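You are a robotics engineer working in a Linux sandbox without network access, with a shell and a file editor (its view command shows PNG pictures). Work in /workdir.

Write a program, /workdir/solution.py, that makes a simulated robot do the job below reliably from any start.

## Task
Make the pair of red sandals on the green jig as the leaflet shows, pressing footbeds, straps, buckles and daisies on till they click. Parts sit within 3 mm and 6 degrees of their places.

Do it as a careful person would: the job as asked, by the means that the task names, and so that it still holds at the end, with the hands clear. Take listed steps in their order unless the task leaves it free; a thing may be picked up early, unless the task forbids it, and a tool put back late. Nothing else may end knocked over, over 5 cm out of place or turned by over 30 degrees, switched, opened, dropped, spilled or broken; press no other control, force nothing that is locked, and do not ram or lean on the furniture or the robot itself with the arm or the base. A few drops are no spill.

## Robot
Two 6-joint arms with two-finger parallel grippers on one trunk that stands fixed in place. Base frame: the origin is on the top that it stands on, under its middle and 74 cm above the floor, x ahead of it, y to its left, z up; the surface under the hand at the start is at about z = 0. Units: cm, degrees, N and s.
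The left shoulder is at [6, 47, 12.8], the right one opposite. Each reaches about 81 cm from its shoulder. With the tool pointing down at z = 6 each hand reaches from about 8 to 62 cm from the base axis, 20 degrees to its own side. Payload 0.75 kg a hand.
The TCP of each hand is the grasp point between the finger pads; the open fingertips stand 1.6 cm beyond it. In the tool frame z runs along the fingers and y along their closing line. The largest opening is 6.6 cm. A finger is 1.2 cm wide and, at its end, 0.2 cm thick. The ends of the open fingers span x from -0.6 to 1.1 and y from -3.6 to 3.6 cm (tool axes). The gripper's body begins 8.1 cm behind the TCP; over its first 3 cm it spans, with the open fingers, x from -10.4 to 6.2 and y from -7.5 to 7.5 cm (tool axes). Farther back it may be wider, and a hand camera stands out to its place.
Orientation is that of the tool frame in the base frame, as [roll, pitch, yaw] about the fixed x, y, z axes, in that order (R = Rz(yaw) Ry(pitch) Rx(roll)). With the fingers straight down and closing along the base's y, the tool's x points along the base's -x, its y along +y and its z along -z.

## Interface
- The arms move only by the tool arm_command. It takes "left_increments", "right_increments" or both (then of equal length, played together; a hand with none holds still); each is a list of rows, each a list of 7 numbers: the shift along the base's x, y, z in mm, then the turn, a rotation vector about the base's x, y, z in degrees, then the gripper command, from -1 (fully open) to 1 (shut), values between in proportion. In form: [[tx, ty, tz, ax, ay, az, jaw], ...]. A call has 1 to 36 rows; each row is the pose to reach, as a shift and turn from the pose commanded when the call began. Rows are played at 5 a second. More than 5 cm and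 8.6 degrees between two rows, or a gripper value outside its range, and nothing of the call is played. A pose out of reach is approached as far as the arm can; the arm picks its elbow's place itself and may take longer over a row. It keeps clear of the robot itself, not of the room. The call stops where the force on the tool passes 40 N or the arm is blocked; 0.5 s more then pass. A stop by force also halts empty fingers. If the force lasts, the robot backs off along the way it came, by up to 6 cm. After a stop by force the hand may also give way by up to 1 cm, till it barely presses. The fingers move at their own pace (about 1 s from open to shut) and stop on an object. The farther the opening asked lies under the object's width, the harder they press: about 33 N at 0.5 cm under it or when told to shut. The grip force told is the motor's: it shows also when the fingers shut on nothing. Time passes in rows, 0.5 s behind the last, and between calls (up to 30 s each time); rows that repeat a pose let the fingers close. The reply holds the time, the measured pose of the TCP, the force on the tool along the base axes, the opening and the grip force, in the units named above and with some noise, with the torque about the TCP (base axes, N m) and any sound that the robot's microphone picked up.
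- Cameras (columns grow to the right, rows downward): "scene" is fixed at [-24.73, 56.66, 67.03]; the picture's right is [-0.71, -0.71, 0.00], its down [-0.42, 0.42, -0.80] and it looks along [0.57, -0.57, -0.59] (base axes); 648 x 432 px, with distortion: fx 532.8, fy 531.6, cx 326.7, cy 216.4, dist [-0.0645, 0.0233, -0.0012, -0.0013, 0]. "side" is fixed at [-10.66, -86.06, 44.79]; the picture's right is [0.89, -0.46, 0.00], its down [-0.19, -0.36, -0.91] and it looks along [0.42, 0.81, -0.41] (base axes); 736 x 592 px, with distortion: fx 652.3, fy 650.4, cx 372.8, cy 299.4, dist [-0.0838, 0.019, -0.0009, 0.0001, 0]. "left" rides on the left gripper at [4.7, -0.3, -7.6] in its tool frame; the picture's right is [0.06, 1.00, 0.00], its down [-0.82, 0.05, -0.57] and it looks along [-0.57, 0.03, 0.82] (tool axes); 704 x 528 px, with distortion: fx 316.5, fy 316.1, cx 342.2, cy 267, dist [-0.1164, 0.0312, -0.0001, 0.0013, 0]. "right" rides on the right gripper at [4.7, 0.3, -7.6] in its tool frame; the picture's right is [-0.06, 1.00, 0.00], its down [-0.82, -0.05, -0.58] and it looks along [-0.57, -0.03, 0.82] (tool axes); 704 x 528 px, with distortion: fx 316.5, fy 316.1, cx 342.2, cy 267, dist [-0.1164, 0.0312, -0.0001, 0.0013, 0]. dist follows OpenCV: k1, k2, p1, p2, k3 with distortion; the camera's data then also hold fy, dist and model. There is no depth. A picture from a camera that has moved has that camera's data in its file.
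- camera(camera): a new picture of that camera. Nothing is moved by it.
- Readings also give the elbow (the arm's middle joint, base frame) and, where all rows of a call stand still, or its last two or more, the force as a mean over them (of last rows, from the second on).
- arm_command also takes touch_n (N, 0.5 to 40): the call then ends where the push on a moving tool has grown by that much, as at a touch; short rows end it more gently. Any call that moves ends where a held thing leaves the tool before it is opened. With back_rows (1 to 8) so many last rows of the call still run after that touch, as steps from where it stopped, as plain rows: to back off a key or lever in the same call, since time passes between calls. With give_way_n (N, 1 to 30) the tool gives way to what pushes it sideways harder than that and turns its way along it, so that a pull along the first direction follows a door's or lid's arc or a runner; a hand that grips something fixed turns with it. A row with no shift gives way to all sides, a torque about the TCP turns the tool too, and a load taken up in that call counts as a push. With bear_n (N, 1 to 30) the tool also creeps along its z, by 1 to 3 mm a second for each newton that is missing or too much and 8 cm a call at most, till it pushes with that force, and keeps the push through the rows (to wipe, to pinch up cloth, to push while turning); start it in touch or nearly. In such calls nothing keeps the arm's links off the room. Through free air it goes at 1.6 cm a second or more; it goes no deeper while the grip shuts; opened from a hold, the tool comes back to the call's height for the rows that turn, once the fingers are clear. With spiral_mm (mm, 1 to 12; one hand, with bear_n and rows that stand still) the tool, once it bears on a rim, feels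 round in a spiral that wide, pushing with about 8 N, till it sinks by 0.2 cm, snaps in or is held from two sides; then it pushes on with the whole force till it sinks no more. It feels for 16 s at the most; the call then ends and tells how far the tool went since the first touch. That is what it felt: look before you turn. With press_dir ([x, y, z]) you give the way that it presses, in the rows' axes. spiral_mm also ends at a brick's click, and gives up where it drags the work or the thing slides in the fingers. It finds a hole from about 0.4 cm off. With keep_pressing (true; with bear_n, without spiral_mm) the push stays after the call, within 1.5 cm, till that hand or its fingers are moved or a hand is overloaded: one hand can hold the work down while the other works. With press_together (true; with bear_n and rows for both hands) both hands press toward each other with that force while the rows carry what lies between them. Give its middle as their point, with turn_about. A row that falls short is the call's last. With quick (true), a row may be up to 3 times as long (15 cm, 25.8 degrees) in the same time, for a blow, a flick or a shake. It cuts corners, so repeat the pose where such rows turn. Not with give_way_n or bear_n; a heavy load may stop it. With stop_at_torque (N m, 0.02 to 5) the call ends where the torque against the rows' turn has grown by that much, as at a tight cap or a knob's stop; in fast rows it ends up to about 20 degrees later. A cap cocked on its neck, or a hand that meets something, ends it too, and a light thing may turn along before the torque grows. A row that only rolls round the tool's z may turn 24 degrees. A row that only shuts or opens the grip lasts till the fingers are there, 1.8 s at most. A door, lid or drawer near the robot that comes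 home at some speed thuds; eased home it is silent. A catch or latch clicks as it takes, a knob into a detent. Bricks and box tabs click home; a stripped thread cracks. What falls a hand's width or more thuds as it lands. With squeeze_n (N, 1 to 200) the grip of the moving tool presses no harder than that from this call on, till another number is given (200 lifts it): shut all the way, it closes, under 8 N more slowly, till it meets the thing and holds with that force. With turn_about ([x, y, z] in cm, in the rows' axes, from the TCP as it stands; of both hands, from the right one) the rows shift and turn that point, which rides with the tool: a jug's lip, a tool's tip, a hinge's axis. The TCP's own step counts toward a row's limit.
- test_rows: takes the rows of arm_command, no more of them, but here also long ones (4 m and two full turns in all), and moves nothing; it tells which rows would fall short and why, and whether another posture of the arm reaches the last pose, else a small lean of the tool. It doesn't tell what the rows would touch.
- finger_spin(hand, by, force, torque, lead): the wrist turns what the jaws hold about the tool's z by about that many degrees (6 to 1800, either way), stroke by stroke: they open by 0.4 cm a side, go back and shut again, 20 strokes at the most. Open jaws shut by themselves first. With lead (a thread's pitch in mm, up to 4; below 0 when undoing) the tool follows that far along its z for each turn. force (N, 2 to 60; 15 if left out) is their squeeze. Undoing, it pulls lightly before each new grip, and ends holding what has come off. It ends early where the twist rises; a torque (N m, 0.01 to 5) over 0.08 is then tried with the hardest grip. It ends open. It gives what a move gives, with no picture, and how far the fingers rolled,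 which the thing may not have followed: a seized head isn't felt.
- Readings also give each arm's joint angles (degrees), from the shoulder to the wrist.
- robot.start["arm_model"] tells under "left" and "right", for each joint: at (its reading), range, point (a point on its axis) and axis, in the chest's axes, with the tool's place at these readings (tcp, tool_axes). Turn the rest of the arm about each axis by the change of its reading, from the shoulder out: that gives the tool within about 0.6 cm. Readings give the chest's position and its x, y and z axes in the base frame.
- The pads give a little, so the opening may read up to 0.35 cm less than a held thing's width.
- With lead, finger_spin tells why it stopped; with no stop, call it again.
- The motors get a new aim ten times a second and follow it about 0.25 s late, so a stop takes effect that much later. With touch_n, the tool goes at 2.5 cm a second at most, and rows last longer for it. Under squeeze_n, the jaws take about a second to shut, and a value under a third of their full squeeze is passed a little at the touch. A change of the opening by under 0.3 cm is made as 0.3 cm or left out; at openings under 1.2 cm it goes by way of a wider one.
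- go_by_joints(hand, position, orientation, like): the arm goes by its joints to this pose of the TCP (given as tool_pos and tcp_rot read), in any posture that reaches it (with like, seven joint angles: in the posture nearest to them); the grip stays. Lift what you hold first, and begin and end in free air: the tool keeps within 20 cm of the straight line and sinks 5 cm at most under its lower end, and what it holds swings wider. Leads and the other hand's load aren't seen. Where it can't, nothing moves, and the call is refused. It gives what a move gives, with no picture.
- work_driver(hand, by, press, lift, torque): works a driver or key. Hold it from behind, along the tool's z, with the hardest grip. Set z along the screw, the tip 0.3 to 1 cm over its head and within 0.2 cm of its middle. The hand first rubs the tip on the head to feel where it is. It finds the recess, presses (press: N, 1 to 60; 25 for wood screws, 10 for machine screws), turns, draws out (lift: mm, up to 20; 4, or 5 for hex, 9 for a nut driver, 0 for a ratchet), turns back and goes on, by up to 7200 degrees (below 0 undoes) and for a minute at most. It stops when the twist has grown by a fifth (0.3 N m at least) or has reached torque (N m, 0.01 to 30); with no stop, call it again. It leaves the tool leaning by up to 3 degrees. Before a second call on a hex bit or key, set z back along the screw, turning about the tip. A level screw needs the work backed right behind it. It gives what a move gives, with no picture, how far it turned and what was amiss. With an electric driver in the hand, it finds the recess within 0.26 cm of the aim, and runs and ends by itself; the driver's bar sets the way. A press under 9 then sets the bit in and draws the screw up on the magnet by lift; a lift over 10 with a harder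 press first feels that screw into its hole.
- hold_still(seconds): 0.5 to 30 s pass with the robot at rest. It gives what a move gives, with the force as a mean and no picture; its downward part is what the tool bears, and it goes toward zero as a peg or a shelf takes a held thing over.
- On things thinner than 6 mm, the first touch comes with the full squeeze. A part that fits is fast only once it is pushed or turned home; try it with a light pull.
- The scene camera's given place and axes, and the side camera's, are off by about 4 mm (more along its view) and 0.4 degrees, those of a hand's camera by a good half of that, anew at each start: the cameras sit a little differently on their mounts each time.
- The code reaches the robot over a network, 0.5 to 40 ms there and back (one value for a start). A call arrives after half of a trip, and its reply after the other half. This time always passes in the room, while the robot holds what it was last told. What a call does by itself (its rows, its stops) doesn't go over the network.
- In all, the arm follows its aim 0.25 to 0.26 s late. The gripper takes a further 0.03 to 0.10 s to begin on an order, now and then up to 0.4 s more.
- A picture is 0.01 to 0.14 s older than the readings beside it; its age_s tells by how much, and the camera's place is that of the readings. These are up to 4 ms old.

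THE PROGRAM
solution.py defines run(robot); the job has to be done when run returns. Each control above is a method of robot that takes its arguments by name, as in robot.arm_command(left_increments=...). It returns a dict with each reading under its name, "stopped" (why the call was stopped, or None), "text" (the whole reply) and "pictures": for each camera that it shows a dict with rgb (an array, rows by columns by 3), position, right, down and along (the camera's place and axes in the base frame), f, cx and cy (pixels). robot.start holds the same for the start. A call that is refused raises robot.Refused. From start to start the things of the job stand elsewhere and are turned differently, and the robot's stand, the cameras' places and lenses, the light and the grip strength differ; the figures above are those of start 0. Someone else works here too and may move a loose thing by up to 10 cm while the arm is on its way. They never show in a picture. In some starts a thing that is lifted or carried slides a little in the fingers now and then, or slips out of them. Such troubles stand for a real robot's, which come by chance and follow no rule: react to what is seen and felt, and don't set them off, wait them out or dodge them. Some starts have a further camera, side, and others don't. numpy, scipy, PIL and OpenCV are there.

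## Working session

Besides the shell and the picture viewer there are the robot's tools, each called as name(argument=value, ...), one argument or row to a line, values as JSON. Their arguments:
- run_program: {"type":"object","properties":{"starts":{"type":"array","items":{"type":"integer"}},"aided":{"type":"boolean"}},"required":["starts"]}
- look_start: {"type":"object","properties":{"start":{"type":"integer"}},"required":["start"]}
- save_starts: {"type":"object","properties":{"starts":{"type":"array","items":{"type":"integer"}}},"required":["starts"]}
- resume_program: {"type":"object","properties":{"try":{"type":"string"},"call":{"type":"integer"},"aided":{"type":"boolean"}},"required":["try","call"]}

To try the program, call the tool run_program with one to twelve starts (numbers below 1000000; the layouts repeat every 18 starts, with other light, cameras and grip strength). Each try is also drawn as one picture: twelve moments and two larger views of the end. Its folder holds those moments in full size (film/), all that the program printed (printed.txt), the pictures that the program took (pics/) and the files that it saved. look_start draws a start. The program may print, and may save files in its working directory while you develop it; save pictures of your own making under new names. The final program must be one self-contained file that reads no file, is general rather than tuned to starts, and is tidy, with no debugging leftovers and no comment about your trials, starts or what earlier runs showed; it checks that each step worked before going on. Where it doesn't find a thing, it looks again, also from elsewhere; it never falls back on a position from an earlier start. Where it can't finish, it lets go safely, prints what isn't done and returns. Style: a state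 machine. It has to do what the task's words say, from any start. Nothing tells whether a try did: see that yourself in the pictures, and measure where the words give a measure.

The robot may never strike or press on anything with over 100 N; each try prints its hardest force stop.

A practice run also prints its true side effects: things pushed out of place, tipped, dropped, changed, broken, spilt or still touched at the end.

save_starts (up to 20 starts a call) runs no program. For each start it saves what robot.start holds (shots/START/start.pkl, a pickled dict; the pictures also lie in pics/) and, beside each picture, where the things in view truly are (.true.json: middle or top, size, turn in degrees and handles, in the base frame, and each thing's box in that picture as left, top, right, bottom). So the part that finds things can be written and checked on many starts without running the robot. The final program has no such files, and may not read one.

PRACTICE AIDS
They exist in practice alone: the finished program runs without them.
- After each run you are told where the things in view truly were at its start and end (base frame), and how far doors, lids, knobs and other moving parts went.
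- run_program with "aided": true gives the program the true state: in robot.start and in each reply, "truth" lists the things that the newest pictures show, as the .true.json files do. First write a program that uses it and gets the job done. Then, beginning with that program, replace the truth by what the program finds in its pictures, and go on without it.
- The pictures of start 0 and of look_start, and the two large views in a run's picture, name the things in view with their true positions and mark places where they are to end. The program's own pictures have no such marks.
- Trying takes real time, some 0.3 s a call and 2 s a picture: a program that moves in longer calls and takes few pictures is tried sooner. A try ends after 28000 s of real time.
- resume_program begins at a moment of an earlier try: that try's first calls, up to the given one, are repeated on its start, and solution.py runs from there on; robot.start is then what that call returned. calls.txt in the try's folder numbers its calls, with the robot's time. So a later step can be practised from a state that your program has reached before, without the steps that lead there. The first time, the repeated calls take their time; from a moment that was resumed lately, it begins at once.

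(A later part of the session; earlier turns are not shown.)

View /workdir/tmp/a.png

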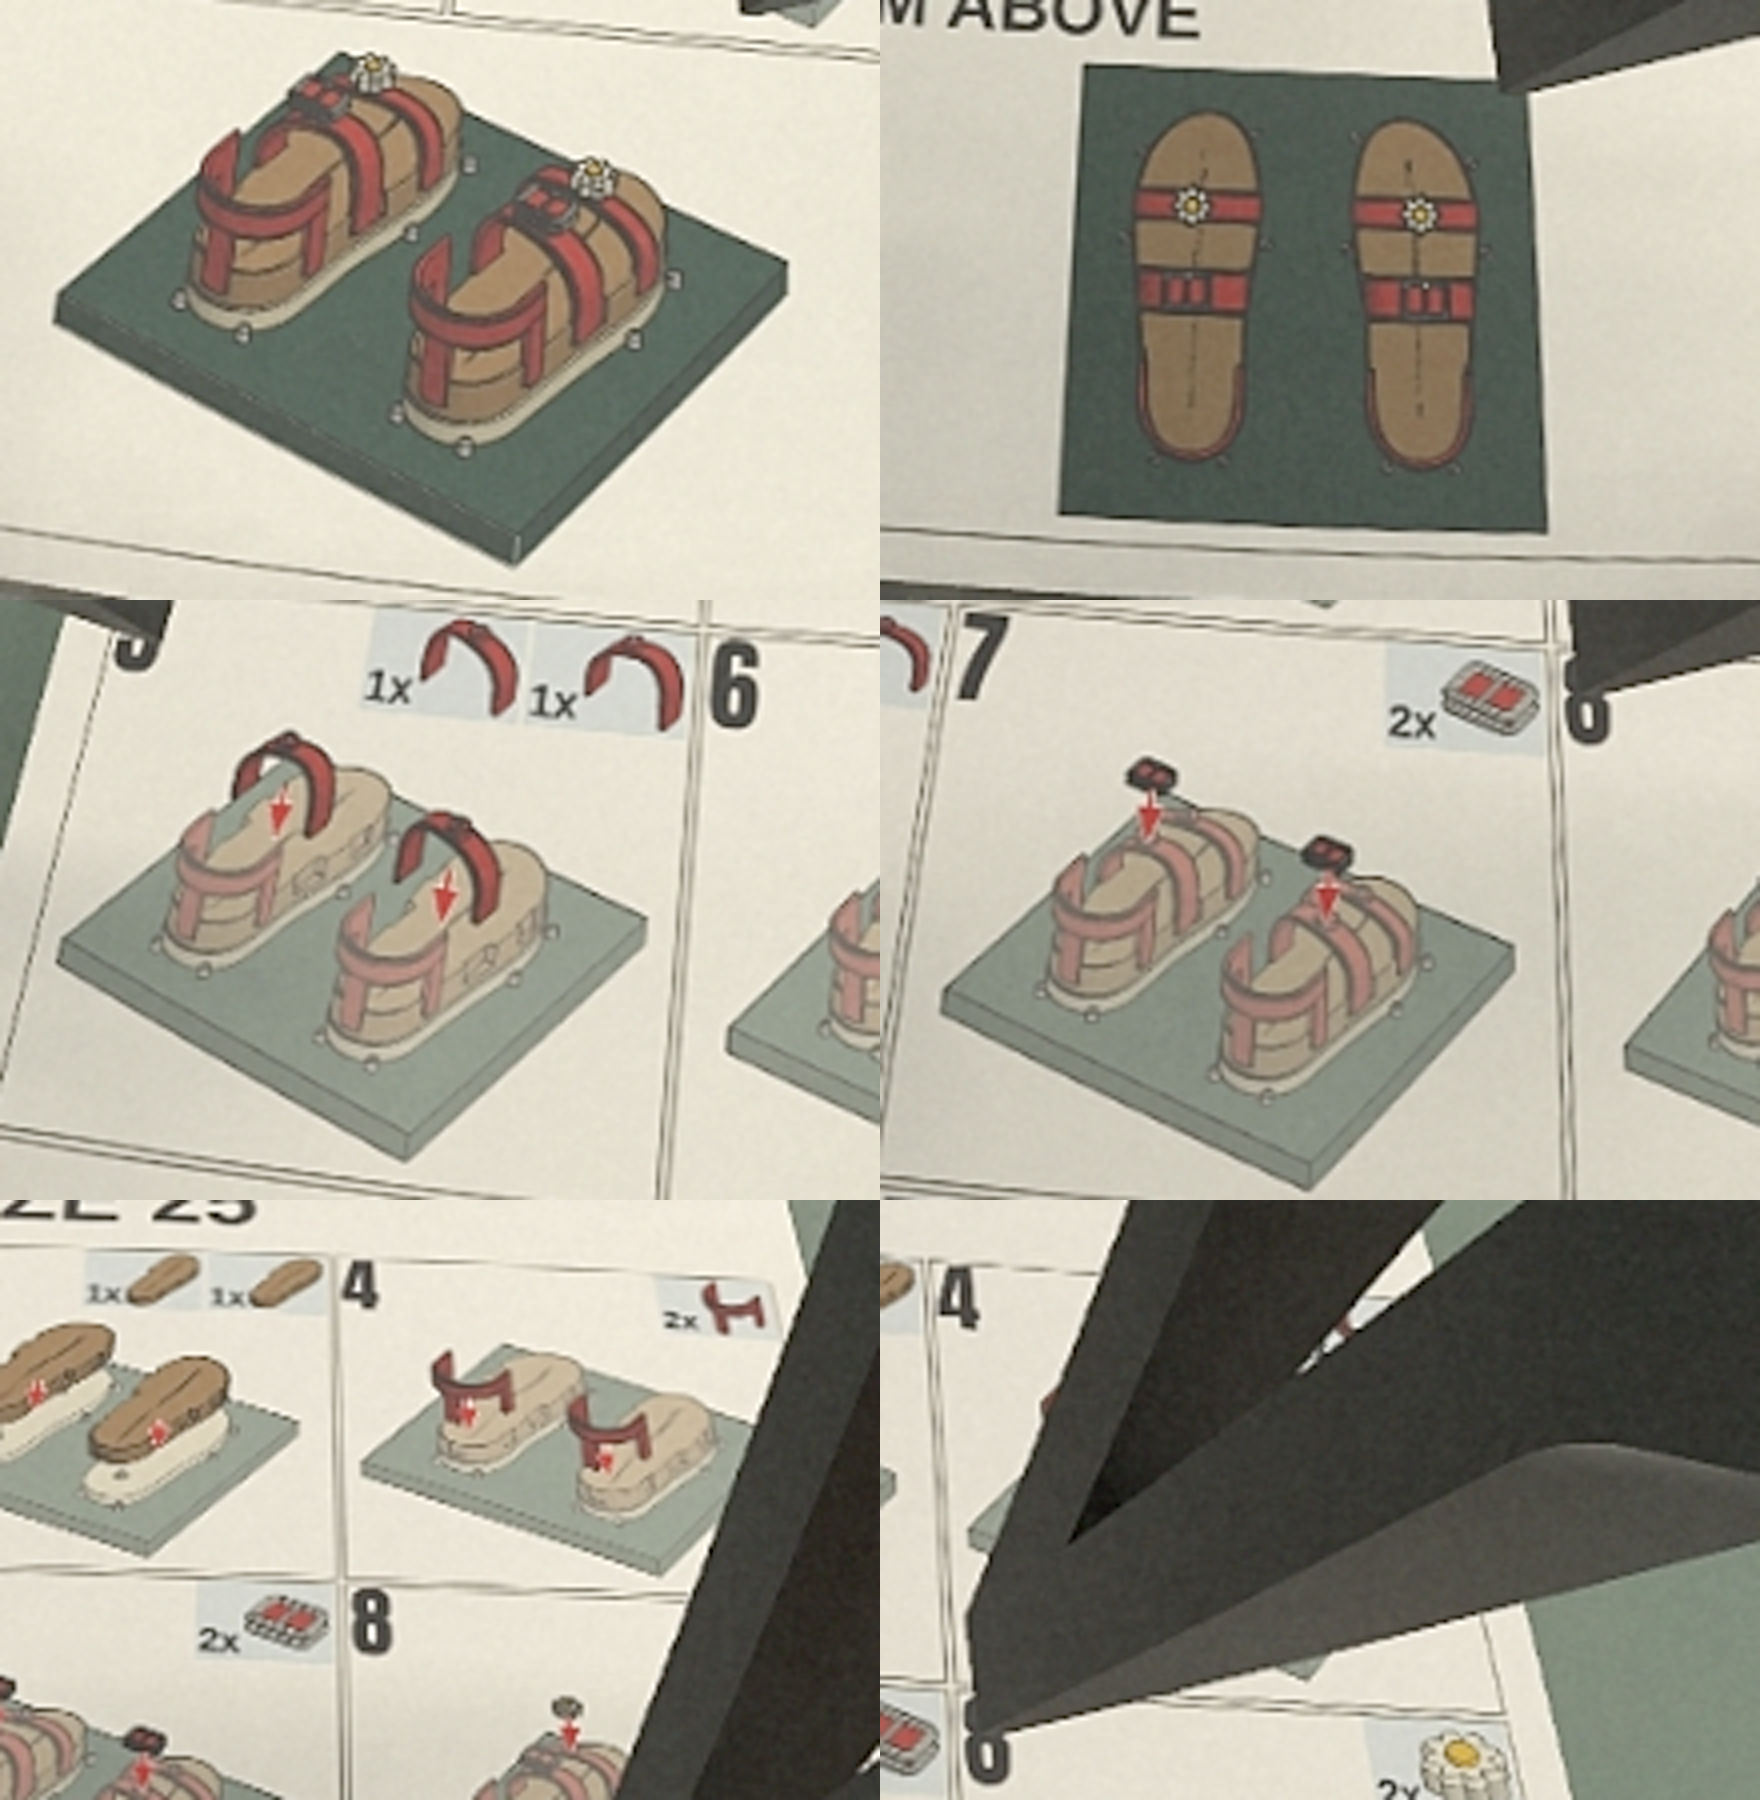

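```bash
mkdir -p /workdir/dev; cd /workdir; cat > dev/kin0.py <<'EOF'
import numpy as np, pickle
from scipy.spatial.transform import Rotation as Rot
def rot(axis,deg):
    return Rot.from_rotvec(np.radians(deg)*np.asarray(axis,float)).as_matrix()
def Rx(a): return rot([1,0,0],a)
def Ry(a): return rot([0,1,0],a)
def Rz(a): return rot([0,0,1],a)
def frame(R=np.eye(3),p=(0,0,0)):
    T=np.eye(4);T[:3,:3]=R;T[:3,3]=p;return T
def inv(T):
    return frame(T[:3,:3].T,-T[:3,:3].T@T[:3,3])
DOWN=np.diag([-1.,1,-1])
def ori(yaw=0,pitch=0,roll=0): return Rz(yaw)@Ry(-pitch)@Rx(roll)@DOWN
def read_pose(r,h): return frame(Rot.from_euler('xyz',r[h+'_tcp_rot'],degrees=True).as_matrix(),r[h+'_tool_pos'])
def read_q(r,h): return np.array(r[h+'_joint angles'])[[0,1,3,4,5,6]]
L1=np.hypot(30,6);A1=np.degrees(np.arctan2(6,30));L2=30.;L3=20.
def shoulder(h): return np.array([6,47. if h=='left' else -47.,12.8])
def sg(h): return -1. if h=='left' else 1.
TOOL0=Rz(180)
def fk(h,q,jac=False):
    s=sg(h);p=shoulder(h);ax=[];pt=[]
    R=Rz(s*q[0]);ax.append(s*R[:,2]);pt.append(p)
    ax.append(R[:,1]);pt.append(p);R=R@Ry(q[1]);p=p+R@[6,0,30]
    ax.append(R[:,1]);pt.append(p);R=R@Ry(q[2]);p=p+R@[0,0,L2]
    ax.append(s*R[:,2]);pt.append(p);R=R@Rz(s*q[3])
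    ax.append(R[:,1]);pt.append(p);R=R@Ry(q[4])
    ax.append(s*R[:,2]);pt.append(p);R=R@Rz(s*q[5]);p=p+R@[0,0,L3]
    T=frame(R,p)
    if jac:
        ax=np.array(ax);pt=np.array(pt)
        return T,np.vstack([np.cross(ax,p-pt).T,ax.T])
    return T
def ik(h,T):
    s=sg(h);w=T[:3,3]-L3*T[:3,2]-shoulder(h)
    q1=np.degrees(np.arctan2(w[1],w[0]));r=np.hypot(w[0],w[1]);d=np.linalg.norm(w)
    c=(d*d-L1*L1-L2*L2)/(2*L1*L2)
    if abs(c)>1: return None
    e=np.arccos(c);a=np.arctan2(r,w[2])-np.arctan2(L2*np.sin(e),L1+L2*np.cos(e))
    q2=np.degrees(a)-A1;q3=np.degrees(e)+A1
    M=(Rz(q1)@Ry(q2+q3)).T@T[:3,:3]
    q4=np.degrees(np.arctan2(M[1,2],M[0,2]));q5=np.degrees(np.arccos(np.clip(M[2,2],-1,1)));q6=np.degrees(np.arctan2(M[2,1],-M[2,0]))
    return np.array([s*q1,q2,q3,s*q4,q5,s*q6])
if __name__=='__main__':
    for n in range(4):
        s=pickle.load(open(f'/workdir/shots/{n}/start.pkl','rb'))
        for h in('left','right'):
            m=s['arm_model'][h];q=np.array(m['at'])[[0,1,3,4,5,6]]
            T=fk(h,q);print(h,q,(T[:3,3]-[0,0,12.8]-m['tcp']).round(3),np.abs(T[:3,:3].T-m['tool_axes']).max().round(4),(ik(h,read_pose(s,h))-q).round(2), (T[:3,3]-s[h+'_tool_pos']).round(2))
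EOF
python3 dev/kin0.py
```

```text
left [ 56.71  49.81  13.09   0.   118.09  56.41] [ 0.003 -0.028 -0.054] 0.0009 [ 0.01 -1.13  2.14 -0.03 -1.05  0.09] [ 0.02 -0.04 -0.05]
right [4.990e+01 4.210e+00 8.118e+01 8.000e-02 9.545e+01 4.954e+01] [ 0.024  0.029 -0.028] 0.0009 [-0.01 -0.02 -0.04 -0.01  0.07  0.06] [ 0.    0.02 -0.04]
left [5.0390e+01 9.0800e+00 6.8450e+01 1.0000e-02 1.0337e+02 5.0170e+01] [ 0.019 -0.029 -0.032] 0.0008 [ 0.04 -0.14  0.15 -0.08 -0.05  0.05] [ 0.04 -0.04 -0.02]
right [ 5.0300e+01  8.0400e+00  7.0450e+01 -2.0000e-02  1.0232e+02  4.9950e+01] [ 0.027  0.035 -0.036] 0.0008 [-0.01 -0.07  0.03  0.02  0.02  0.03] [ 0.02  0.03 -0.04]
left [ 3.915e+01  1.460e+00  8.285e+01 -2.000e-02  9.655e+01  3.903e+01] [ 0.026 -0.032 -0.036] 0.0008 [ 0.04 -0.11  0.05 -0.07  0.05  0.15] [ 0.05 -0.03 -0.05]
right [5.4180e+01 2.7990e+01 5.2750e+01 1.0000e-01 1.0026e+02 5.3840e+01] [ 0.017  0.038 -0.044] 0.0008 [ 0.03 -0.08  0.06 -0.09  0.02  0.07] [ 0.02  0.03 -0.03]
left [41.83 11.57 77.56  0.11 91.78 41.57] [ 0.022 -0.025 -0.035] 0.0009 [-0.02 -0.13  0.12 -0.02 -0.04  0.04] [ 0.02 -0.05 -0.03]
right [6.103e+01 1.929e+01 6.639e+01 8.000e-02 9.534e+01 6.067e+01] [ 0.006  0.039 -0.043] 0.0009 [ 0.01 -0.1   0.09 -0.03 -0.06  0.07] [ 0.01  0.02 -0.03]
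```

```bash
cd /workdir; cat > dev/base0.py <<'EOF'
import sys; sys.path.insert(0,'/workdir/dev')
from kin0 import *
import time
class Bot:
    def __init__(s,robot):
        s.robot=robot;s.r=robot.start;s.log=[];s.cmd={h:read_pose(s.r,h) for h in('left','right')};s.jaw={'left':-1,'right':-1};s.pics=[]
    def note(s,kind,h,r,**kw):
        s.r=r
        s.log.append(dict(kind=kind,h=h,cmd=s.cmd[h].copy(),r={k:v for k,v in r.items() if k not in('pictures',)},**kw))
    def joints(s,h,T):
        r=s.robot.go_by_joints(hand=h,position=[float(x) for x in T[:3,3]],orientation=[float(x) for x in Rot.from_matrix(T[:3,:3]).as_euler('xyz',degrees=True)])
        s.cmd[h]=T.copy();s.note('joints',h,r);return r
    def go(s,h,T,jaw=None,step=3.,ang=7.,hold=0,tag='go',**kw):
        if jaw is not None: s.jaw[h]=jaw
        C=s.cmd[h];d=(T[:3,3]-C[:3,3])*10;w=Rot.from_matrix(T[:3,:3]@C[:3,:3].T).as_rotvec(degrees=True)
        n=int(max(1,np.ceil(np.linalg.norm(d)/10/step),np.ceil(np.linalg.norm(w)/ang)))
        rows=[[*(d*k/n),*(w*k/n),s.jaw[h]] for k in range(1,n+1)]
        rows+= [rows[-1]]*hold
        r=s.robot.arm_command(**{h+'_increments':[[float(x) for x in q] for q in rows]},**kw)
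        s.cmd[h]=T.copy();s.note(tag,h,r);return r
    def still(s,h,t):
        r=s.robot.hold_still(seconds=t);s.note('still',h,r);return r
    def pic(s,c):
        r=s.robot.camera(camera=c);p=r['pictures'][c]
        s.pics.append(dict(cam=c,pic=p,at=len(s.log)-1,r={k:v for k,v in s.r.items() if k!='pictures'},truth=r.get('truth')));return p
    def save(s):
        pickle.dump(dict(log=s.log,pics=s.pics,start=s.robot.start),open('data.pkl','wb'))
EOF
cat > solution.py <<'EOF'
import sys; sys.path.insert(0,'/workdir/dev')
from base0 import *
def run(robot):
    b=Bot(robot);rng=np.random.default_rng(1)
    b.joints('right',frame(ori(),[25,-32,25]))
    h='left'
    r=b.joints(h,frame(ori(),[30,8,14]));print(r['text'])
    b.still(h,0.5);b.still(h,2);b.still(h,5)
    T=b.cmd[h].copy()
    for ax in range(3):
        for sgn,n in((1,8),(-1,12)):
            for k in range(n):
                T[ax,3]+=sgn*0.2;b.go(h,T,tag='step')
    for k in range(30):
        T=frame(ori(rng.uniform(-60,60),rng.uniform(-25,10),rng.uniform(-10,10)),[rng.uniform(22,38),rng.uniform(0,14),rng.uniform(10,22)])
        q=ik(h,T)
        if q is None or q[4]>122: continue
        b.go(h,T,step=rng.choice([1.5,3,4.5]));
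        if k%3==0: b.still(h,1.)
        b.pic(h)
    b.save()
EOF
```

```text
(no output)
```

run_program(
  starts=[4,8],
)

```text
start 4: the program ran to its end; ended at 122 s after 127 calls; force stops 0; side effects: none; picture: runs/005_start4/film.png
truly, at the start (base frame, cm): sandal jig middle [35.4, 0.0, 1.3], turned -90.0 degrees; left child outsole middle [40.2, 19.0, 2.3], turned -90.0 degrees; right child outsole middle [40.2, -19.0, 2.3], turned -90.0 degrees; left child footbed middle [40.2, 28.7, 2.4], turned -90.0 degrees; heel strap middle [24.1, 16.9, 3.1], turned -15.0 degrees; left instep strap middle [27.3, 26.6, 1.9], turned -113.0 degrees; buckle middle [22.2, 35.2, 1.2], turned -163.0 degrees; left toe strap middle [33.2, 36.6, 1.6], turned -62.0 degrees; daisy button middle [47.6, 37.5, 1.3], turned 75.0 degrees; right child footbed middle [40.2, -28.7, 2.4], turned -90.0 degrees; heel strap middle [26.2, -19.0, 3.1], turned -90.0 degrees; right instep strap middle [26.8, -27.3, 1.9], turned -41.0 degrees; buckle middle [42.5, -35.7, 1.2], turned 130.0 degrees; right toe strap middle [17.5, -35.3, 0.8], turned 65.0 degrees; daisy button middle [38.4, -40.7, 0.9], turned -178.0 degrees; right sandal board middle [36.0, -27.5, 0.8], turned -90.0 degrees
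truly, at the end (base frame, cm): sandal jig middle [35.4, 0.0, 1.3], turned -90.0 degrees; left child outsole middle [40.2, 19.0, 2.3], turned -90.0 degrees; right child outsole middle [40.2, -19.0, 2.3], turned -90.0 degrees; left child footbed middle [40.2, 28.7, 2.4], turned -90.0 degrees; heel strap middle [24.1, 16.9, 3.1], turned -15.0 degrees; left instep strap middle [27.3, 26.6, 1.9], turned -113.0 degrees; buckle middle [22.2, 35.2, 1.2], turned -163.0 degrees; left toe strap middle [33.2, 36.6, 1.6], turned -62.0 degrees; daisy button middle [47.6, 37.5, 1.3], turned 75.0 degrees; right child footbed middle [40.2, -28.7, 2.4], turned -90.0 degrees; heel strap middle [26.2, -19.0, 3.1], turned -90.0 degrees; right instep strap middle [26.8, -27.3, 1.9], turned -41.0 degrees; buckle middle [42.5, -35.7, 1.2], turned 130.0 degrees; right toe strap middle [17.5, -35.3, 0.8], turned 65.0 degrees; daisy button middle [38.4, -40.7, 0.9], turned -178.0 degrees; left sandal board middle [36.0, 27.5, 0.8], turned -90.0 degrees
t: 2.4
left_tool_pos: [29.97, 7.99, 13.87]
left_tcp_rot: [179.6, -0.3, 179.6]
left_wrist_force: [2.3, -1.7, 4.4]
left_ft_torque: [0.19, 0.08, -0.02]
left_opening: 6.6
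left_gripper_force: 0.0
left_joint angles: [58.4, 21.1, 0.0, 78.2, 0.1, 81.2, 57.9]
left_elbow: [14.61, 33.11, 38.7]
right_tool_pos: [25.1, -31.81, 24.58]
right_tcp_rot: [-179.7, -0.6, -179.9]
right_wrist_force: [5.4, 5.0, 2.9]
right_ft_torque: [0.22, -0.2, -0.01]
right_opening: 6.6
right_gripper_force: 0.1
right_joint angles: [38.4, -21.2, 0.0, 108.1, 0.1, 93.8, 38.3]
right_elbow: [1.82, -50.29, 42.91]
chest position: [0.0, 0.01, 12.8]
chest axes: [[1.0, 0.0, 0.0], [0.0, 1.0, 0.0], [0.0, 0.0, 1.0]]

start 8: the program ran to its end; ended at 120 s after 127 calls; force stops 0; side effects: none; picture: runs/005_start8/film.png
truly, at the start (base frame, cm): sandal jig middle [35.4, 0.0, 1.3], turned -90.0 degrees; left child outsole middle [40.2, 19.0, 2.3], turned -90.0 degrees; right child outsole middle [40.2, -20.8, 2.3], turned -93.0 degrees; left child footbed middle [40.2, 28.7, 2.4], turned -90.0 degrees; heel strap middle [26.2, 19.0, 3.1], turned -90.0 degrees; left instep strap middle [26.5, 27.5, 3.4], turned -90.0 degrees; buckle middle [28.5, 39.1, 1.2], turned 52.0 degrees; left toe strap middle [39.8, 40.8, 1.3], turned -119.0 degrees; right child footbed middle [39.7, -30.4, 2.4], turned -93.0 degrees; heel strap middle [26.2, -20.1, 3.1], turned -93.0 degrees; right instep strap middle [25.3, -31.7, 1.9], turned -106.0 degrees; buckle middle [48.9, -38.4, 1.2], turned -27.0 degrees; right toe strap middle [22.7, -39.2, 1.6], turned 17.0 degrees; daisy button middle [34.2, -37.8, 1.3], turned -149.0 degrees; left sandal board middle [36.0, 27.5, 0.8], turned -90.0 degrees; right sandal board middle [35.6, -29.1, 0.8], turned -93.0 degrees
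truly, at the end (base frame, cm): sandal jig middle [35.4, 0.0, 1.3], turned -90.0 degrees; left child outsole middle [40.2, 19.0, 2.3], turned -90.0 degrees; right child outsole middle [40.2, -20.8, 2.3], turned -93.0 degrees; left child footbed middle [40.2, 28.7, 2.4], turned -90.0 degrees; heel strap middle [26.2, 19.0, 3.1], turned -90.0 degrees; left instep strap middle [26.5, 27.5, 3.4], turned -90.0 degrees; buckle middle [28.5, 39.1, 1.2], turned 52.0 degrees; left toe strap middle [39.8, 40.8, 1.3], turned -119.0 degrees; daisy button middle [50.7, 37.6, 0.9], turned 61.0 degrees; right child footbed middle [39.7, -30.4, 2.4], turned -93.0 degrees; heel strap middle [26.2, -20.1, 3.1], turned -93.0 degrees; right instep strap middle [25.3, -31.7, 1.9], turned -106.0 degrees; buckle middle [48.9, -38.4, 1.2], turned -27.0 degrees; right toe strap middle [22.7, -39.2, 1.6], turned 17.0 degrees; daisy button middle [34.2, -37.8, 1.3], turned -149.0 degrees; left sandal board middle [36.0, 27.5, 0.8], turned -90.0 degrees
t: 2.5
left_tool_pos: [29.81, 8.05, 13.73]
left_tcp_rot: [179.6, -0.3, 179.6]
left_wrist_force: [-0.2, -1.3, 4.4]
left_ft_torque: [0.26, 0.11, -0.01]
left_opening: 6.6
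left_gripper_force: 0.2
left_joint angles: [58.5, 20.8, 0.0, 78.8, 0.1, 80.9, 58.1]
left_elbow: [14.49, 33.08, 38.69]
right_tool_pos: [25.07, -31.82, 24.54]
right_tcp_rot: [-179.6, -0.6, -179.9]
right_wrist_force: [5.9, 4.7, 3.3]
right_ft_torque: [0.27, -0.18, -0.03]
right_opening: 6.6
right_gripper_force: 0.0
right_joint angles: [38.4, -21.2, 0.0, 108.2, 0.1, 93.8, 38.3]
right_elbow: [1.83, -50.28, 42.9]
chest position: [0.02, -0.0, 12.79]
chest axes: [[1.0, 0.0, 0.0], [0.0, 1.0, 0.0], [0.0, 0.0, 1.0]]
```

```bash
cd /workdir; ls -la --time-style=full-iso runs/*_start4 runs/*_start8
```

```text
runs/005_start4:
total 35168
drwxr-xr-x 4 agent agent     4096 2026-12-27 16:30:10.388247392 +0000 .
drwxr-xr-x 6 agent agent     4096 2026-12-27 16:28:57.512250665 +0000 ..
-rw-r--r-- 1 agent agent     2687 1970-01-01 00:00:00.000000000 +0000 calls.txt
-rw-r--r-- 1 agent agent 34706202 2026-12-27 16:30:04.784247643 +0000 data.pkl
drwxr-xr-x 2 agent agent     4096 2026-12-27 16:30:10.376247392 +0000 film
-rw-r--r-- 1 agent agent  1272456 1970-01-01 00:00:00.000000000 +0000 film.png
drwxr-xr-x 2 agent agent     4096 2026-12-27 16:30:04.718776376 +0000 pics
-rw-r--r-- 1 agent agent      672 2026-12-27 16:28:59.120250592 +0000 printed.txt
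-rw-r--r-- 1 agent agent      795 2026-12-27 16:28:57.516905760 +0000 solution.py

runs/005_start8:
total 35312
drwxr-xr-x 4 agent agent     4096 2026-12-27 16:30:08.620247471 +0000 .
drwxr-xr-x 6 agent agent     4096 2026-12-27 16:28:57.512250665 +0000 ..
-rw-r--r-- 1 agent agent     2686 1970-01-01 00:00:00.000000000 +0000 calls.txt
-rw-r--r-- 1 agent agent 34706550 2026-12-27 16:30:03.028247722 +0000 data.pkl
drwxr-xr-x 2 agent agent     4096 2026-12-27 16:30:08.612247472 +0000 film
-rw-r--r-- 1 agent agent  1419298 1970-01-01 00:00:00.000000000 +0000 film.png
drwxr-xr-x 2 agent agent     4096 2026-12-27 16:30:02.918011263 +0000 pics
-rw-r--r-- 1 agent agent      677 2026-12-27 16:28:58.912815141 +0000 printed.txt
-rw-r--r-- 1 agent agent      795 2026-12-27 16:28:57.239879635 +0000 solution.py
```

```bash
cd /workdir; df -h /workdir | tail -1; cat > dev/an1.py <<'EOF'
import sys; sys.path.insert(0,'/workdir/dev')
from kin0 import *
np.set_printoptions(precision=2,suppress=True,linewidth=200)
d=pickle.load(open(sys.argv[1]+'/data.pkl','rb'))
qp=None
for e in d['log'][1:]:
    h=e['h'];r=e['r'];T=read_pose(r,h);qc=ik(h,e['cmd']);q=ik(h,T)
    _,J=fk(h,q,True);J[:3]/=100
    tau=J.T@np.r_[r[h+'_wrist_force'],r[h+'_ft_torque']]
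    print(e['kind'].ljust(6),'%6.1f'%r['t'],'err',T[:3,3]-e['cmd'][:3,3],'dq',q-qp if qp is not None else '', 'qc-q',qc-q,'tau',tau)
    qp=q
EOF
python3 dev/an1.py runs/005_start4
```

```text
/dev/vda        252G  1.7G   80G   3% /
joints    2.4 err [-0.03 -0.01 -0.13] dq  qc-q [-0.02 -0.38  0.33 -0.04 -0.45  0.39] tau [-0.47 -1.78 -1.75 -0.24 -0.32 -0.02]
still     3.4 err [-0.03  0.   -0.18] dq [-0.01 -0.    0.1  -0.   -0.1  -0.01] qc-q [-0.01 -0.38  0.23 -0.04 -0.36  0.39] tau [-0.11 -1.64 -1.53 -0.11 -0.21 -0.03]
still     6.0 err [-0.06  0.03 -0.24] dq [-0.    0.03  0.06  0.03  0.04 -0.01] qc-q [-0.01 -0.41  0.17 -0.08 -0.39  0.4 ] tau [-0.29 -1.8  -1.22 -0.15  0.11 -0.04]
still    11.5 err [-0.07  0.04 -0.41] dq [ 0.03  0.09  0.19 -0.05 -0.2   0.04] qc-q [-0.04 -0.5  -0.02 -0.02 -0.2   0.37] tau [-0.08 -1.29 -0.94 -0.04  0.04  0.  ]
step     12.2 err [-0.24  0.06 -0.42] dq [-0.08  0.04 -0.04  0.09  0.05  0.  ] qc-q [-0.17 -0.33 -0.31 -0.11 -0.14  0.15] tau [ 0.15 -1.23 -0.5   0.06  0.37  0.04]
step     12.9 err [-0.28  0.19 -0.64] dq [-0.22  0.24  0.06 -0.08  0.01 -0.11] qc-q [-0.16 -0.35 -0.7  -0.03 -0.03  0.05] tau [-0.09  0.26  2.74 -0.03  1.98  0.01]
step     13.7 err [-0.26  0.22 -0.72] dq [-0.25  0.21 -0.17 -0.   -0.04 -0.15] qc-q [-0.12 -0.35 -0.86 -0.03  0.13 -0.01] tau [0.63 1.47 4.3  0.3  2.44 0.02]
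step     14.4 err [-0.33  0.19 -0.75] dq [-0.12  0.2  -0.25 -0.    0.05 -0.12] qc-q [-0.21 -0.33 -0.94 -0.03  0.19 -0.1 ] tau [0.31 0.86 4.01 0.15 2.52 0.04]
step     15.1 err [-0.3   0.23 -0.77] dq [-0.3   0.22 -0.31  0.08  0.14 -0.32] qc-q [-0.11 -0.34 -0.97 -0.11  0.17  0.01] tau [0.2  1.39 4.35 0.04 2.57 0.02]
step     15.8 err [-0.35  0.23 -0.7 ] dq [-0.12  0.1  -0.29 -0.09  0.14 -0.1 ] qc-q [-0.2  -0.22 -1.02 -0.02  0.16 -0.1 ] tau [-0.07  1.4   4.33  0.01  2.5   0.05]
step     16.6 err [-0.34  0.26 -0.73] dq [-0.24  0.19 -0.24 -0.    0.05 -0.24] qc-q [-0.17 -0.18 -1.13 -0.01  0.23 -0.07] tau [-0.14  0.91  3.9  -0.05  2.45  0.03]
step     17.3 err [-0.41  0.22 -0.74] dq [-0.14  0.25 -0.38  0.08  0.18 -0.16] qc-q [-0.23 -0.21 -1.1  -0.09  0.18 -0.11] tau [0.11 0.81 3.99 0.06 2.58 0.01]
step     18.0 err [-0.2   0.21 -0.74] dq [ 0.03 -0.01  0.02 -0.08 -0.06  0.05] qc-q [-0.06 -0.43 -0.77 -0.01  0.11  0.05] tau [-0.08  0.57  1.94 -0.02  1.21 -0.  ]
step     18.8 err [-0.01  0.21 -0.74] dq [ 0.01 -0.01  0.02  0.   -0.01  0.01] qc-q [ 0.14 -0.64 -0.44 -0.01 -0.01  0.24] tau [-0.78 -0.38 -0.19 -0.37  0.13 -0.05]
step     19.5 err [ 0.03  0.14 -0.76] dq [ 0.18 -0.01  0.06  0.09  0.01  0.16] qc-q [ 0.17 -0.85 -0.15 -0.1  -0.14  0.29] tau [-0.09 -1.19 -2.92 -0.06 -1.6  -0.03]
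step     20.2 err [ 0.15  0.16 -0.86] dq [ 0.09 -0.03  0.24 -0.05 -0.13  0.1 ] qc-q [ 0.28 -1.04 -0.05 -0.05 -0.13  0.4 ] tau [-0.19 -1.06 -3.19 -0.07 -1.81  0.02]
step     21.0 err [ 0.13  0.16 -1.04] dq [ 0.24 -0.02  0.38 -0.02 -0.14  0.24] qc-q [ 0.25 -1.23 -0.09 -0.03 -0.11  0.37] tau [-0.6  -1.36 -3.6  -0.29 -1.98 -0.01]
step     21.7 err [ 0.1   0.17 -1.24] dq [ 0.21  0.    0.39  0.07 -0.12  0.19] qc-q [ 0.26 -1.45 -0.15 -0.1  -0.12  0.39] tau [ 0.26 -0.49 -3.51  0.09 -2.36  0.  ]
step     22.4 err [ 0.09  0.08 -1.34] dq [ 0.3   0.03  0.16 -0.05 -0.1   0.21] qc-q [ 0.17 -1.69  0.03 -0.05 -0.14  0.39] tau [ 0.21 -0.51 -4.01  0.09 -2.71 -0.02]
step     23.1 err [ 0.04  0.1  -1.48] dq [ 0.24 -0.15  0.51  0.04 -0.22  0.23] qc-q [ 0.15 -1.76 -0.15 -0.09 -0.03  0.38] tau [-0.34 -0.34 -4.55 -0.16 -3.23  0.  ]
step     23.9 err [ 0.08  0.17 -1.41] dq [ 0.12 -0.31  0.36  0.   -0.04  0.12] qc-q [ 0.24 -1.65 -0.19 -0.09 -0.1   0.47] tau [-0.06 -0.66 -4.36 -0.02 -2.92  0.01]
step     24.6 err [ 0.02  0.06 -1.47] dq [ 0.37 -0.    0.12 -0.04 -0.03  0.47] qc-q [ 0.08 -1.86  0.02 -0.05 -0.18  0.21] tau [-0.49 -0.78 -4.7  -0.19 -3.07  0.01]
step     25.3 err [ 0.11  0.1  -1.49] dq [ 0.07 -0.23  0.4   0.06 -0.25  0.06] qc-q [ 0.23 -1.83 -0.07 -0.11 -0.04  0.37] tau [-0.01 -0.46 -4.51 -0.   -3.11 -0.01]
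step     26.1 err [ 0.04  0.11 -1.49] dq [ 0.28 -0.29  0.46  0.01 -0.17  0.28] qc-q [ 0.17 -1.75 -0.21 -0.12  0.02  0.3 ] tau [-0.18 -0.28 -4.25 -0.06 -2.96  0.02]
step     26.8 err [-0.03  0.08 -1.49] dq [-0.03 -0.36  0.56 -0.   -0.2  -0.03] qc-q [ 0.07 -1.73 -0.25 -0.12  0.04  0.21] tau [-0.2  -0.46 -4.3  -0.11 -2.93 -0.01]
step     27.5 err [-0.1  -0.05 -1.48] dq [ 0.03 -0.19  0.28  0.   -0.09  0.03] qc-q [-0.09 -1.87 -0.01 -0.12 -0.05  0.05] tau [ 0.28 -0.16 -3.97  0.07 -2.77 -0.04]
step     28.3 err [-0.09  0.02 -1.36] dq [-0.15 -0.53  0.58 -0.09 -0.11 -0.13] qc-q [-0.07 -1.68 -0.08 -0.03 -0.12  0.05] tau [-0.18 -0.03 -4.08 -0.06 -2.95  0.01]
step     29.0 err [-0.09 -0.05 -1.37] dq [-0.12 -0.18  0.29  0.08 -0.07 -0.14] qc-q [-0.08 -1.84  0.13 -0.11 -0.23  0.05] tau [ 0.23 -0.36 -4.27  0.09 -2.9   0.01]
step     29.7 err [-0.11  0.04 -1.45] dq [-0.15 -0.41  0.79 -0.06 -0.29 -0.14] qc-q [-0.07 -1.77 -0.16 -0.05 -0.1   0.06] tau [-0.14 -0.49 -4.36 -0.08 -2.88 -0.02]
step     30.4 err [-0.14 -0.04 -1.44] dq [-0.07 -0.29  0.42  0.05 -0.22 -0.08] qc-q [-0.14 -1.81 -0.08 -0.1  -0.05  0.  ] tau [-0.14 -0.3  -4.36 -0.04 -2.95  0.04]
step     31.2 err [-0.08 -0.03 -1.35] dq [-0.2  -0.32  0.32 -0.01  0.   -0.3 ] qc-q [-0.07 -1.82  0.1  -0.09 -0.22  0.17] tau [ 0.28 -0.07 -4.27  0.2  -3.03  0.05]
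step     31.9 err [-0.2  -0.02 -1.4 ] dq [-0.01 -0.44  0.77 -0.   -0.33 -0.01] qc-q [-0.19 -1.7  -0.19 -0.09 -0.05  0.04] tau [ 0.11 -0.54 -4.46  0.04 -2.91 -0.01]
step     32.6 err [-0.2   0.19 -1.4 ] dq [ 0.03 -0.05  0.08 -0.09 -0.08  0.05] qc-q [-0.09 -1.32 -0.75 -0.01  0.19  0.13] tau [-0.24  1.63  0.66 -0.18 -0.52 -0.01]
step     33.4 err [-0.14  0.33 -1.28] dq [-0.07 -0.01 -0.23  0.11  0.06 -0.09] qc-q [ 0.12 -0.98 -1.02 -0.11  0.29  0.35] tau [-0.11  1.64  2.71 -0.06  1.02 -0.01]
step     34.1 err [-0.12  0.4  -1.06] dq [ 0.09 -0.05 -0.37 -0.06  0.14  0.11] qc-q [ 0.16 -0.61 -1.16 -0.05  0.32  0.38] tau [-0.42  2.37  3.86 -0.24  1.52 -0.03]
step     34.8 err [-0.04  0.48 -0.88] dq [-0.02  0.05 -0.44  0.02  0.16 -0.02] qc-q [ 0.31 -0.33 -1.23 -0.07  0.33  0.53] tau [-0.29  1.63  3.99 -0.13  2.06  0.01]
step     35.6 err [-0.04  0.42 -0.76] dq [ 0.19  0.29 -0.67 -0.03  0.25  0.2 ] qc-q [ 0.25 -0.28 -1.06 -0.04  0.26  0.47] tau [-0.65  1.45  4.48 -0.33  2.48 -0.03]
step     36.3 err [-0.1   0.45 -0.72] dq [ 0.18  0.21 -0.39  0.01  0.19  0.28] qc-q [ 0.21 -0.15 -1.18 -0.05  0.25  0.32] tau [0.06 0.87 3.72 0.02 2.2  0.03]
step     37.0 err [-0.05  0.38 -0.74] dq [ 0.12  0.51 -0.74  0.    0.23  0.12] qc-q [ 0.22 -0.32 -0.95 -0.05  0.19  0.33] tau [-0.03  1.08  4.09 -0.    2.41 -0.02]
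step     37.8 err [-0.03  0.38 -0.72] dq [ 0.11  0.35 -0.58  0.    0.23  0.11] qc-q [ 0.24 -0.33 -0.9  -0.05  0.15  0.35] tau [-0.14  1.12  4.02 -0.09  2.37 -0.01]
step     38.5 err [-0.05  0.39 -0.63] dq [ 0.14  0.27 -0.59  0.    0.32  0.14] qc-q [ 0.22 -0.25 -0.84 -0.05  0.01  0.33] tau [-0.2   1.18  3.8  -0.1   2.16 -0.  ]
step     39.2 err [-0.09  0.39 -0.72] dq [ 0.17  0.33 -0.34  0.    0.01  0.17] qc-q [ 0.18 -0.24 -1.03 -0.06  0.19  0.29] tau [0.12 0.91 4.18 0.03 2.64 0.01]
step     39.9 err [-0.09  0.41 -0.73] dq [ 0.11  0.31 -0.46  0.    0.15  0.11] qc-q [ 0.19 -0.21 -1.1  -0.06  0.23  0.3 ] tau [-0.08  1.48  4.38 -0.04  2.49 -0.01]
step     40.7 err [-0.09  0.4  -0.73] dq [ 0.13  0.36 -0.56  0.    0.2   0.13] qc-q [ 0.18 -0.22 -1.08 -0.06  0.22  0.3 ] tau [ 0.03  1.63  4.4  -0.02  2.45 -0.03]
step     41.4 err [-0.08  0.32 -0.75] dq [ 0.04  0.09 -0.48  0.    0.4   0.04] qc-q [ 0.14 -0.37 -0.89 -0.06  0.17  0.26] tau [ 0.23  1.51  4.37  0.06  2.49 -0.03]
step     42.1 err [-0.1   0.37 -0.94] dq [-0.    0.05 -0.09 -0.02  0.27 -0.  ] qc-q [ 0.15 -0.47 -1.09 -0.05  0.26  0.26] tau [-0.08  1.32  3.46 -0.11  1.86 -0.02]
step     42.9 err [-0.1   0.32 -0.94] dq [ 0.03  0.02 -0.42  0.    0.4   0.03] qc-q [ 0.11 -0.55 -0.97 -0.05  0.22  0.23] tau [-0.3   1.4   3.75 -0.15  2.06  0.01]
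step     43.6 err [-0.11  0.38 -1.  ] dq [-0.04 -0.06 -0.17  0.03  0.37 -0.05] qc-q [ 0.16 -0.54 -1.11 -0.08  0.2   0.28] tau [-0.18  1.11  3.25 -0.09  1.84  0.01]
step     44.3 err [-0.08  0.34 -0.99] dq [-0.01  0.03 -0.46 -0.    0.43 -0.01] qc-q [ 0.16 -0.62 -0.95 -0.08  0.14  0.28] tau [-0.07  1.19  3.14 -0.05  1.69  0.  ]
step     45.0 err [-0.07  0.3  -0.99] dq [ 0.01  0.02 -0.42  0.    0.4   0.01] qc-q [ 0.15 -0.69 -0.84 -0.08  0.1   0.27] tau [-0.13  1.35  2.73 -0.07  1.3  -0.04]
step     45.8 err [-0.06  0.26 -0.94] dq [ 0.01  0.01 -0.5   0.    0.49  0.02] qc-q [ 0.13 -0.75 -0.66 -0.08 -0.03  0.25] tau [ 0.25  1.25  3.52  0.1   1.96 -0.01]
step     46.5 err [-0.04  0.27 -1.08] dq [-0.03 -0.01 -0.09 -0.    0.11 -0.03] qc-q [ 0.16 -0.78 -0.88 -0.08  0.22  0.28] tau [-0.22  1.42  3.46 -0.11  1.85  0.  ]
step     47.2 err [-0.03  0.23 -0.87] dq [ 0.03 -0.02  0.01 -0.03 -0.13  0.04] qc-q [ 0.13 -0.72 -0.57 -0.05 -0.01  0.24] tau [ 0.01  0.06  0.62 -0.02  0.63 -0.01]
step     48.0 err [-0.03  0.18 -0.68] dq [ 0.01  0.03 -0.03  0.05 -0.09 -0.1 ] qc-q [ 0.12 -0.7  -0.23 -0.09 -0.29  0.34] tau [0.18 0.1  0.87 0.11 0.85 0.02]
step     48.7 err [ 0.05  0.06 -0.48] dq [-0.    0.04 -0.06 -0.02 -0.33  0.  ] qc-q [ 0.12 -0.69  0.14 -0.08 -0.31  0.34] tau [-0.03 -1.32 -1.89 -0.01 -0.64  0.02]
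step     49.4 err [ 0.06  0.02 -0.37] dq [ 0.01 -0.05  0.26  0.02 -0.42  0.01] qc-q [ 0.12 -0.58  0.19 -0.09 -0.24  0.33] tau [-0.35 -1.58 -2.09 -0.16 -0.65 -0.05]
step     50.2 err [ 0.04  0.06 -0.44] dq [ 0.02  0.05  0.45 -0.05 -0.41  0.02] qc-q [ 0.1  -0.58  0.04 -0.04 -0.19  0.31] tau [-0.01 -1.72 -2.5  -0.02 -0.97 -0.02]
step     50.9 err [ 0.07  0.06 -0.36] dq [-0.05  0.01  0.22  0.05 -0.31 -0.06] qc-q [ 0.15 -0.52  0.12 -0.09 -0.23  0.37] tau [-0.1  -2.26 -2.12 -0.05 -0.32  0.03]
step     51.6 err [ 0.02  0.1  -0.37] dq [ 0.03 -0.06  0.49  0.   -0.44  0.03] qc-q [ 0.12 -0.41 -0.08 -0.09 -0.14  0.34] tau [ 0.05 -1.55 -1.73  0.   -0.39 -0.01]
step     52.4 err [ 0.05  0.06 -0.24] dq [ 0.01  0.03  0.09 -0.04 -0.26  0.01] qc-q [ 0.12 -0.37  0.12 -0.06 -0.24  0.32] tau [ 0.05 -1.57 -1.52  0.01 -0.22 -0.04]
step     53.1 err [ 0.02  0.09 -0.29] dq [-0.    0.1   0.33  0.04 -0.29 -0.01] qc-q [ 0.12 -0.41  0.07 -0.09 -0.3   0.33] tau [-0.03 -1.76 -1.39  0.02 -0.02  0.03]
step     53.8 err [ 0.04  0.05 -0.24] dq [-0.   -0.02  0.31  0.02 -0.52 -0.01] qc-q [ 0.12 -0.32  0.04 -0.11 -0.13  0.34] tau [-0.18 -1.71 -1.31 -0.08  0.02  0.03]
step     54.5 err [ 0.02  0.08 -0.24] dq [ 0.02  0.06  0.3  -0.05 -0.27  0.03] qc-q [ 0.1  -0.31  0.02 -0.06 -0.21  0.31] tau [ 0.62 -1.97 -1.47  0.24  0.01  0.01]
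step     55.3 err [ 0.03  0.08 -0.25] dq [-0.01  0.09  0.27 -0.   -0.36 -0.01] qc-q [ 0.11 -0.33  0.03 -0.06 -0.2   0.32] tau [ 0.07 -2.04 -1.9   0.03 -0.31  0.01]
go       57.0 err [-0.31  0.34 -0.81] dq [ -4.77   6.18 -11.97  -2.79  -3.6   -3.19] qc-q [ 0.02 -0.32 -0.83 -0.22 -0.44  0.01] tau [-0.56  1.53  4.54  0.04  3.3   0.07]
still    58.5 err [-0.28  0.29 -0.79] dq [ 0.04  0.09 -0.17 -0.09  0.03  0.04] qc-q [-0.02 -0.41 -0.66 -0.13 -0.47 -0.03] tau [0.07 1.56 4.21 0.18 3.01 0.05]
go       59.7 err [ 0.19 -0.04 -1.58] dq [ -4.76  -1.3    5.93  13.38   4.54 -18.16] qc-q [-0.07 -2.01  0.29  0.53  0.1  -0.07] tau [-0.57 -0.52 -4.62  0.08 -3.69  0.  ]
go       61.7 err [ 0.03  0.18 -1.33] dq [ 9.84 -6.71 13.72  4.05 -6.86 52.36] qc-q [ 0.04 -1.67 -0.01  0.26 -0.3   0.29] tau [-0.81 -0.07 -4.11  0.07 -2.85 -0.01]
go       64.6 err [-0.27  0.18 -0.79] dq [-19.55   3.71 -18.72  -0.09  20.44 -19.44] qc-q [-0.02 -0.09 -1.44 -0.06  0.47  0.11] tau [ 0.65  1.27  4.33 -0.28  2.84  0.07]
still    66.2 err [-0.25  0.17 -0.76] dq [-0.01  0.05 -0.13  0.    0.08  0.02] qc-q [-0.01 -0.13 -1.31 -0.06  0.39  0.09] tau [ 0.58  1.43  3.9  -0.27  2.37  0.01]
go       67.6 err [-0.16  0.48 -0.87] dq [  4.65  11.65  -4.93   1.54  -6.41 -21.06] qc-q [ 0.24 -0.31 -1.22  0.04  0.07  0.02] tau [ 0.69  0.95  3.87 -0.35  3.13  0.03]
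go       69.4 err [-0.   -0.24 -1.23] dq [ 19.93 -13.65  14.34 -11.05   2.52  47.44] qc-q [ 0.02 -1.88  0.37 -0.34 -0.02  0.27] tau [-0.47 -0.26 -4.35  0.06 -3.42 -0.02]
go       72.6 err [-0.27  0.04 -0.8 ] dq [ -2.73  13.31 -31.89 -11.49  13.86 -88.96] qc-q [-0.15 -0.06 -1.47 -0.27  0.55 -0.59] tau [-0.06  2.82  5.07  0.37  3.56 -0.01]
still    74.1 err [-0.25  0.02 -0.78] dq [-0.01  0.1  -0.22 -0.    0.11 -0.02] qc-q [-0.14 -0.17 -1.25 -0.27  0.43 -0.57] tau [-0.4   1.93  4.5   0.17  3.52  0.02]
go       76.2 err [ 0.08 -0.16 -1.47] dq [-11.4  -14.78  26.64   9.56 -20.79  42.99] qc-q [-0.14 -1.95  0.3   0.21 -0.39  0.32] tau [ 0.45 -0.71 -4.33  0.22 -3.1  -0.03]
go       78.0 err [ 0.21 -0.22 -1.07] dq [ 10.56 -16.37  20.59   1.2   -3.88 -27.4 ] qc-q [ 0.03 -1.61  0.05  0.14  0.22 -0.3 ] tau [-0.33 -0.52 -3.63 -0.02 -2.51  0.  ]
go       79.8 err [-0.03  0.25 -0.82] dq [-14.71  17.35 -22.71  13.17  14.53  21.32] qc-q [ 0.05 -0.29 -1.09  0.35  0.33  0.25] tau [ 0.82  1.08  3.85 -0.37  2.48  0.02]
still    81.3 err [-0.01  0.18 -0.83] dq [-0.02  0.14 -0.17  0.14  0.03  0.02] qc-q [ 0.06 -0.44 -0.92  0.21  0.3   0.23] tau [ 0.77  1.01  3.73 -0.41  2.4  -0.02]
go       83.3 err [-0.    0.13 -0.51] dq [  0.6    9.76  -0.69 -13.54   3.72 -24.28] qc-q [ 0.25 -0.48 -0.32 -0.31  0.12 -0.17] tau [-0.25  1.14  3.01 -0.14  1.78 -0.01]
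go       86.0 err [ 0.01 -0.17 -1.03] dq [ 14.23 -21.44  14.92   6.22 -11.4   86.98] qc-q [-0.1  -1.47  0.04 -0.   -0.16  0.1 ] tau [-0.57 -0.1  -3.59  0.16 -2.45  0.  ]
go       87.2 err [ 0.01  0.02 -0.1 ] dq [  1.92   6.21   5.46 -15.1   -6.65  -3.81] qc-q [ 0.19 -0.39  0.37 -0.35 -0.52 -0.12] tau [-0.13 -1.36 -1.55  0.03 -0.24  0.05]
still    88.7 err [ 0.05  0.04 -0.16] dq [ 0.02  0.12 -0.04 -0.18  0.06 -0.03] qc-q [ 0.17 -0.51  0.41 -0.17 -0.58 -0.09] tau [ 0.4  -1.2  -1.11  0.26 -0.01  0.07]
go       92.1 err [-0.2   0.27 -0.84] dq [ -3.31   4.8  -17.11  11.13   3.59 -97.11] qc-q [-0.08 -0.24 -1.17  0.06  0.21 -0.14] tau [ 0.81  1.26  4.12  0.01  2.6  -0.01]
go       93.3 err [ 0.14  0.   -0.29] dq [-1.98  5.71  4.34  6.55  0.82 11.17] qc-q [-0.03 -0.31 -0.    0.43  0.26  0.24] tau [-0.31 -1.52 -1.28 -0.12 -0.21 -0.04]
go       94.8 err [ 0.07 -0.21 -1.13] dq [ -0.43 -12.16   7.02 -14.77   1.1   24.72] qc-q [ 0.11 -1.7   0.24 -0.39 -0.02  0.72] tau [ 0.42 -0.14 -4.03  0.23 -3.07  0.02]
still    96.3 err [ 0.04 -0.08 -1.08] dq [ 0.   -0.26  0.28 -0.13 -0.02  0.22] qc-q [ 0.11 -1.45 -0.04 -0.26  0.    0.5 ] tau [ 0.4   0.07 -2.67  0.2  -2.03 -0.03]
go       98.5 err [ 0.02  0.03 -0.9 ] dq [ -4.52  -5.58  17.59  15.52 -12.52  42.66] qc-q [-0.12 -1.47  0.21  0.37 -0.27  0.18] tau [-0.09 -0.02 -3.77  0.26 -2.39 -0.08]
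go      100.5 err [-0.17  0.25 -0.75] dq [  0.06   6.71 -22.09 -11.31  14.14 -41.63] qc-q [ 0.08 -0.13 -1.25 -0.13  0.44 -0.47] tau [-0.12  1.14  3.85 -0.06  2.21 -0.02]
still   102.0 err [-0.16  0.23 -0.71] dq [ 0.04  0.2  -0.36 -0.08  0.38 -0.25] qc-q [ 0.03 -0.33 -0.89 -0.05  0.06 -0.22] tau [ 0.06  0.93  3.83 -0.05  2.28 -0.01]
go      104.4 err [-0.07  0.44 -0.72] dq [11.12 11.98 -7.9   6.37 -0.51  3.77] qc-q [-0.03 -0.1  -1.23  0.45  0.24 -0.06] tau [ 0.27  1.27  4.26 -0.32  2.73  0.04]
go      106.9 err [-0.12  0.05 -1.18] dq [-10.45   0.45 -10.5  -13.58  15.46 -17.36] qc-q [ 0.05 -1.08 -0.67 -0.33 -0.03 -0.03] tau [ 0.06  1.85  2.78  0.3   1.23 -0.02]
go      108.7 err [-0.16  0.3  -0.81] dq [11.24  8.44 -9.31 -2.12 -6.47 45.59] qc-q [ 0.13 -0.26 -1.11 -0.38  0.    0.49] tau [-0.6   1.42  4.33  0.11  3.66 -0.05]
still   110.2 err [-0.09  0.21 -0.81] dq [-0.05  0.14 -0.26  0.05 -0.07  0.04] qc-q [ 0.17 -0.4  -0.84 -0.43  0.07  0.45] tau [-0.48  2.17  4.64  0.15  3.5  -0.03]
go      112.7 err [-0.   -0.11 -1.27] dq [ -3.38 -17.03  28.35   4.21  -4.3  -58.36] qc-q [-0.06 -1.67 -0.09 -0.04  0.15 -0.27] tau [ 0.28  0.06 -3.82 -0.11 -3.02  0.02]
go      113.9 err [-0.11 -0.02 -1.05] dq [ -1.73 -10.88  24.57   2.04 -31.08   0.29] qc-q [-0.25 -1.69  0.31  0.24 -0.45 -0.05] tau [ 0.43 -0.31 -3.39  0.03 -2.09 -0.07]
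go      116.2 err [-0.02  0.39 -0.82] dq [  2.66  13.24 -39.27   1.68  34.9   59.67] qc-q [ 0.16  0.04 -1.65  0.08  0.43  0.32] tau [-0.03  1.05  3.91 -0.1   2.69 -0.02]
go      118.5 err [ 0.    0.01 -1.24] dq [  1.5   -7.63  25.77  -9.93 -23.65 -45.83] qc-q [ 0.09 -1.79  0.27 -0.21 -0.46 -0.36] tau [ 0.21  0.11 -3.89 -0.13 -2.69  0.02]
go      120.4 err [-0.12  0.08 -0.66] dq [  0.62  20.37 -46.21  20.82  46.52  28.77] qc-q [-0.22 -0.12 -1.22  0.39  0.39  0.19] tau [ 0.9   1.43  4.01 -0.12  3.13  0.05]
go      121.9 err [-0.19 -0.11 -1.45] dq [-10.21 -10.2   31.01 -15.2  -38.66 -33.57] qc-q [-0.15 -2.1   0.59 -0.27 -0.86 -0.35] tau [ 0.05  0.01 -4.35  0.07 -3.42  0.05]
```

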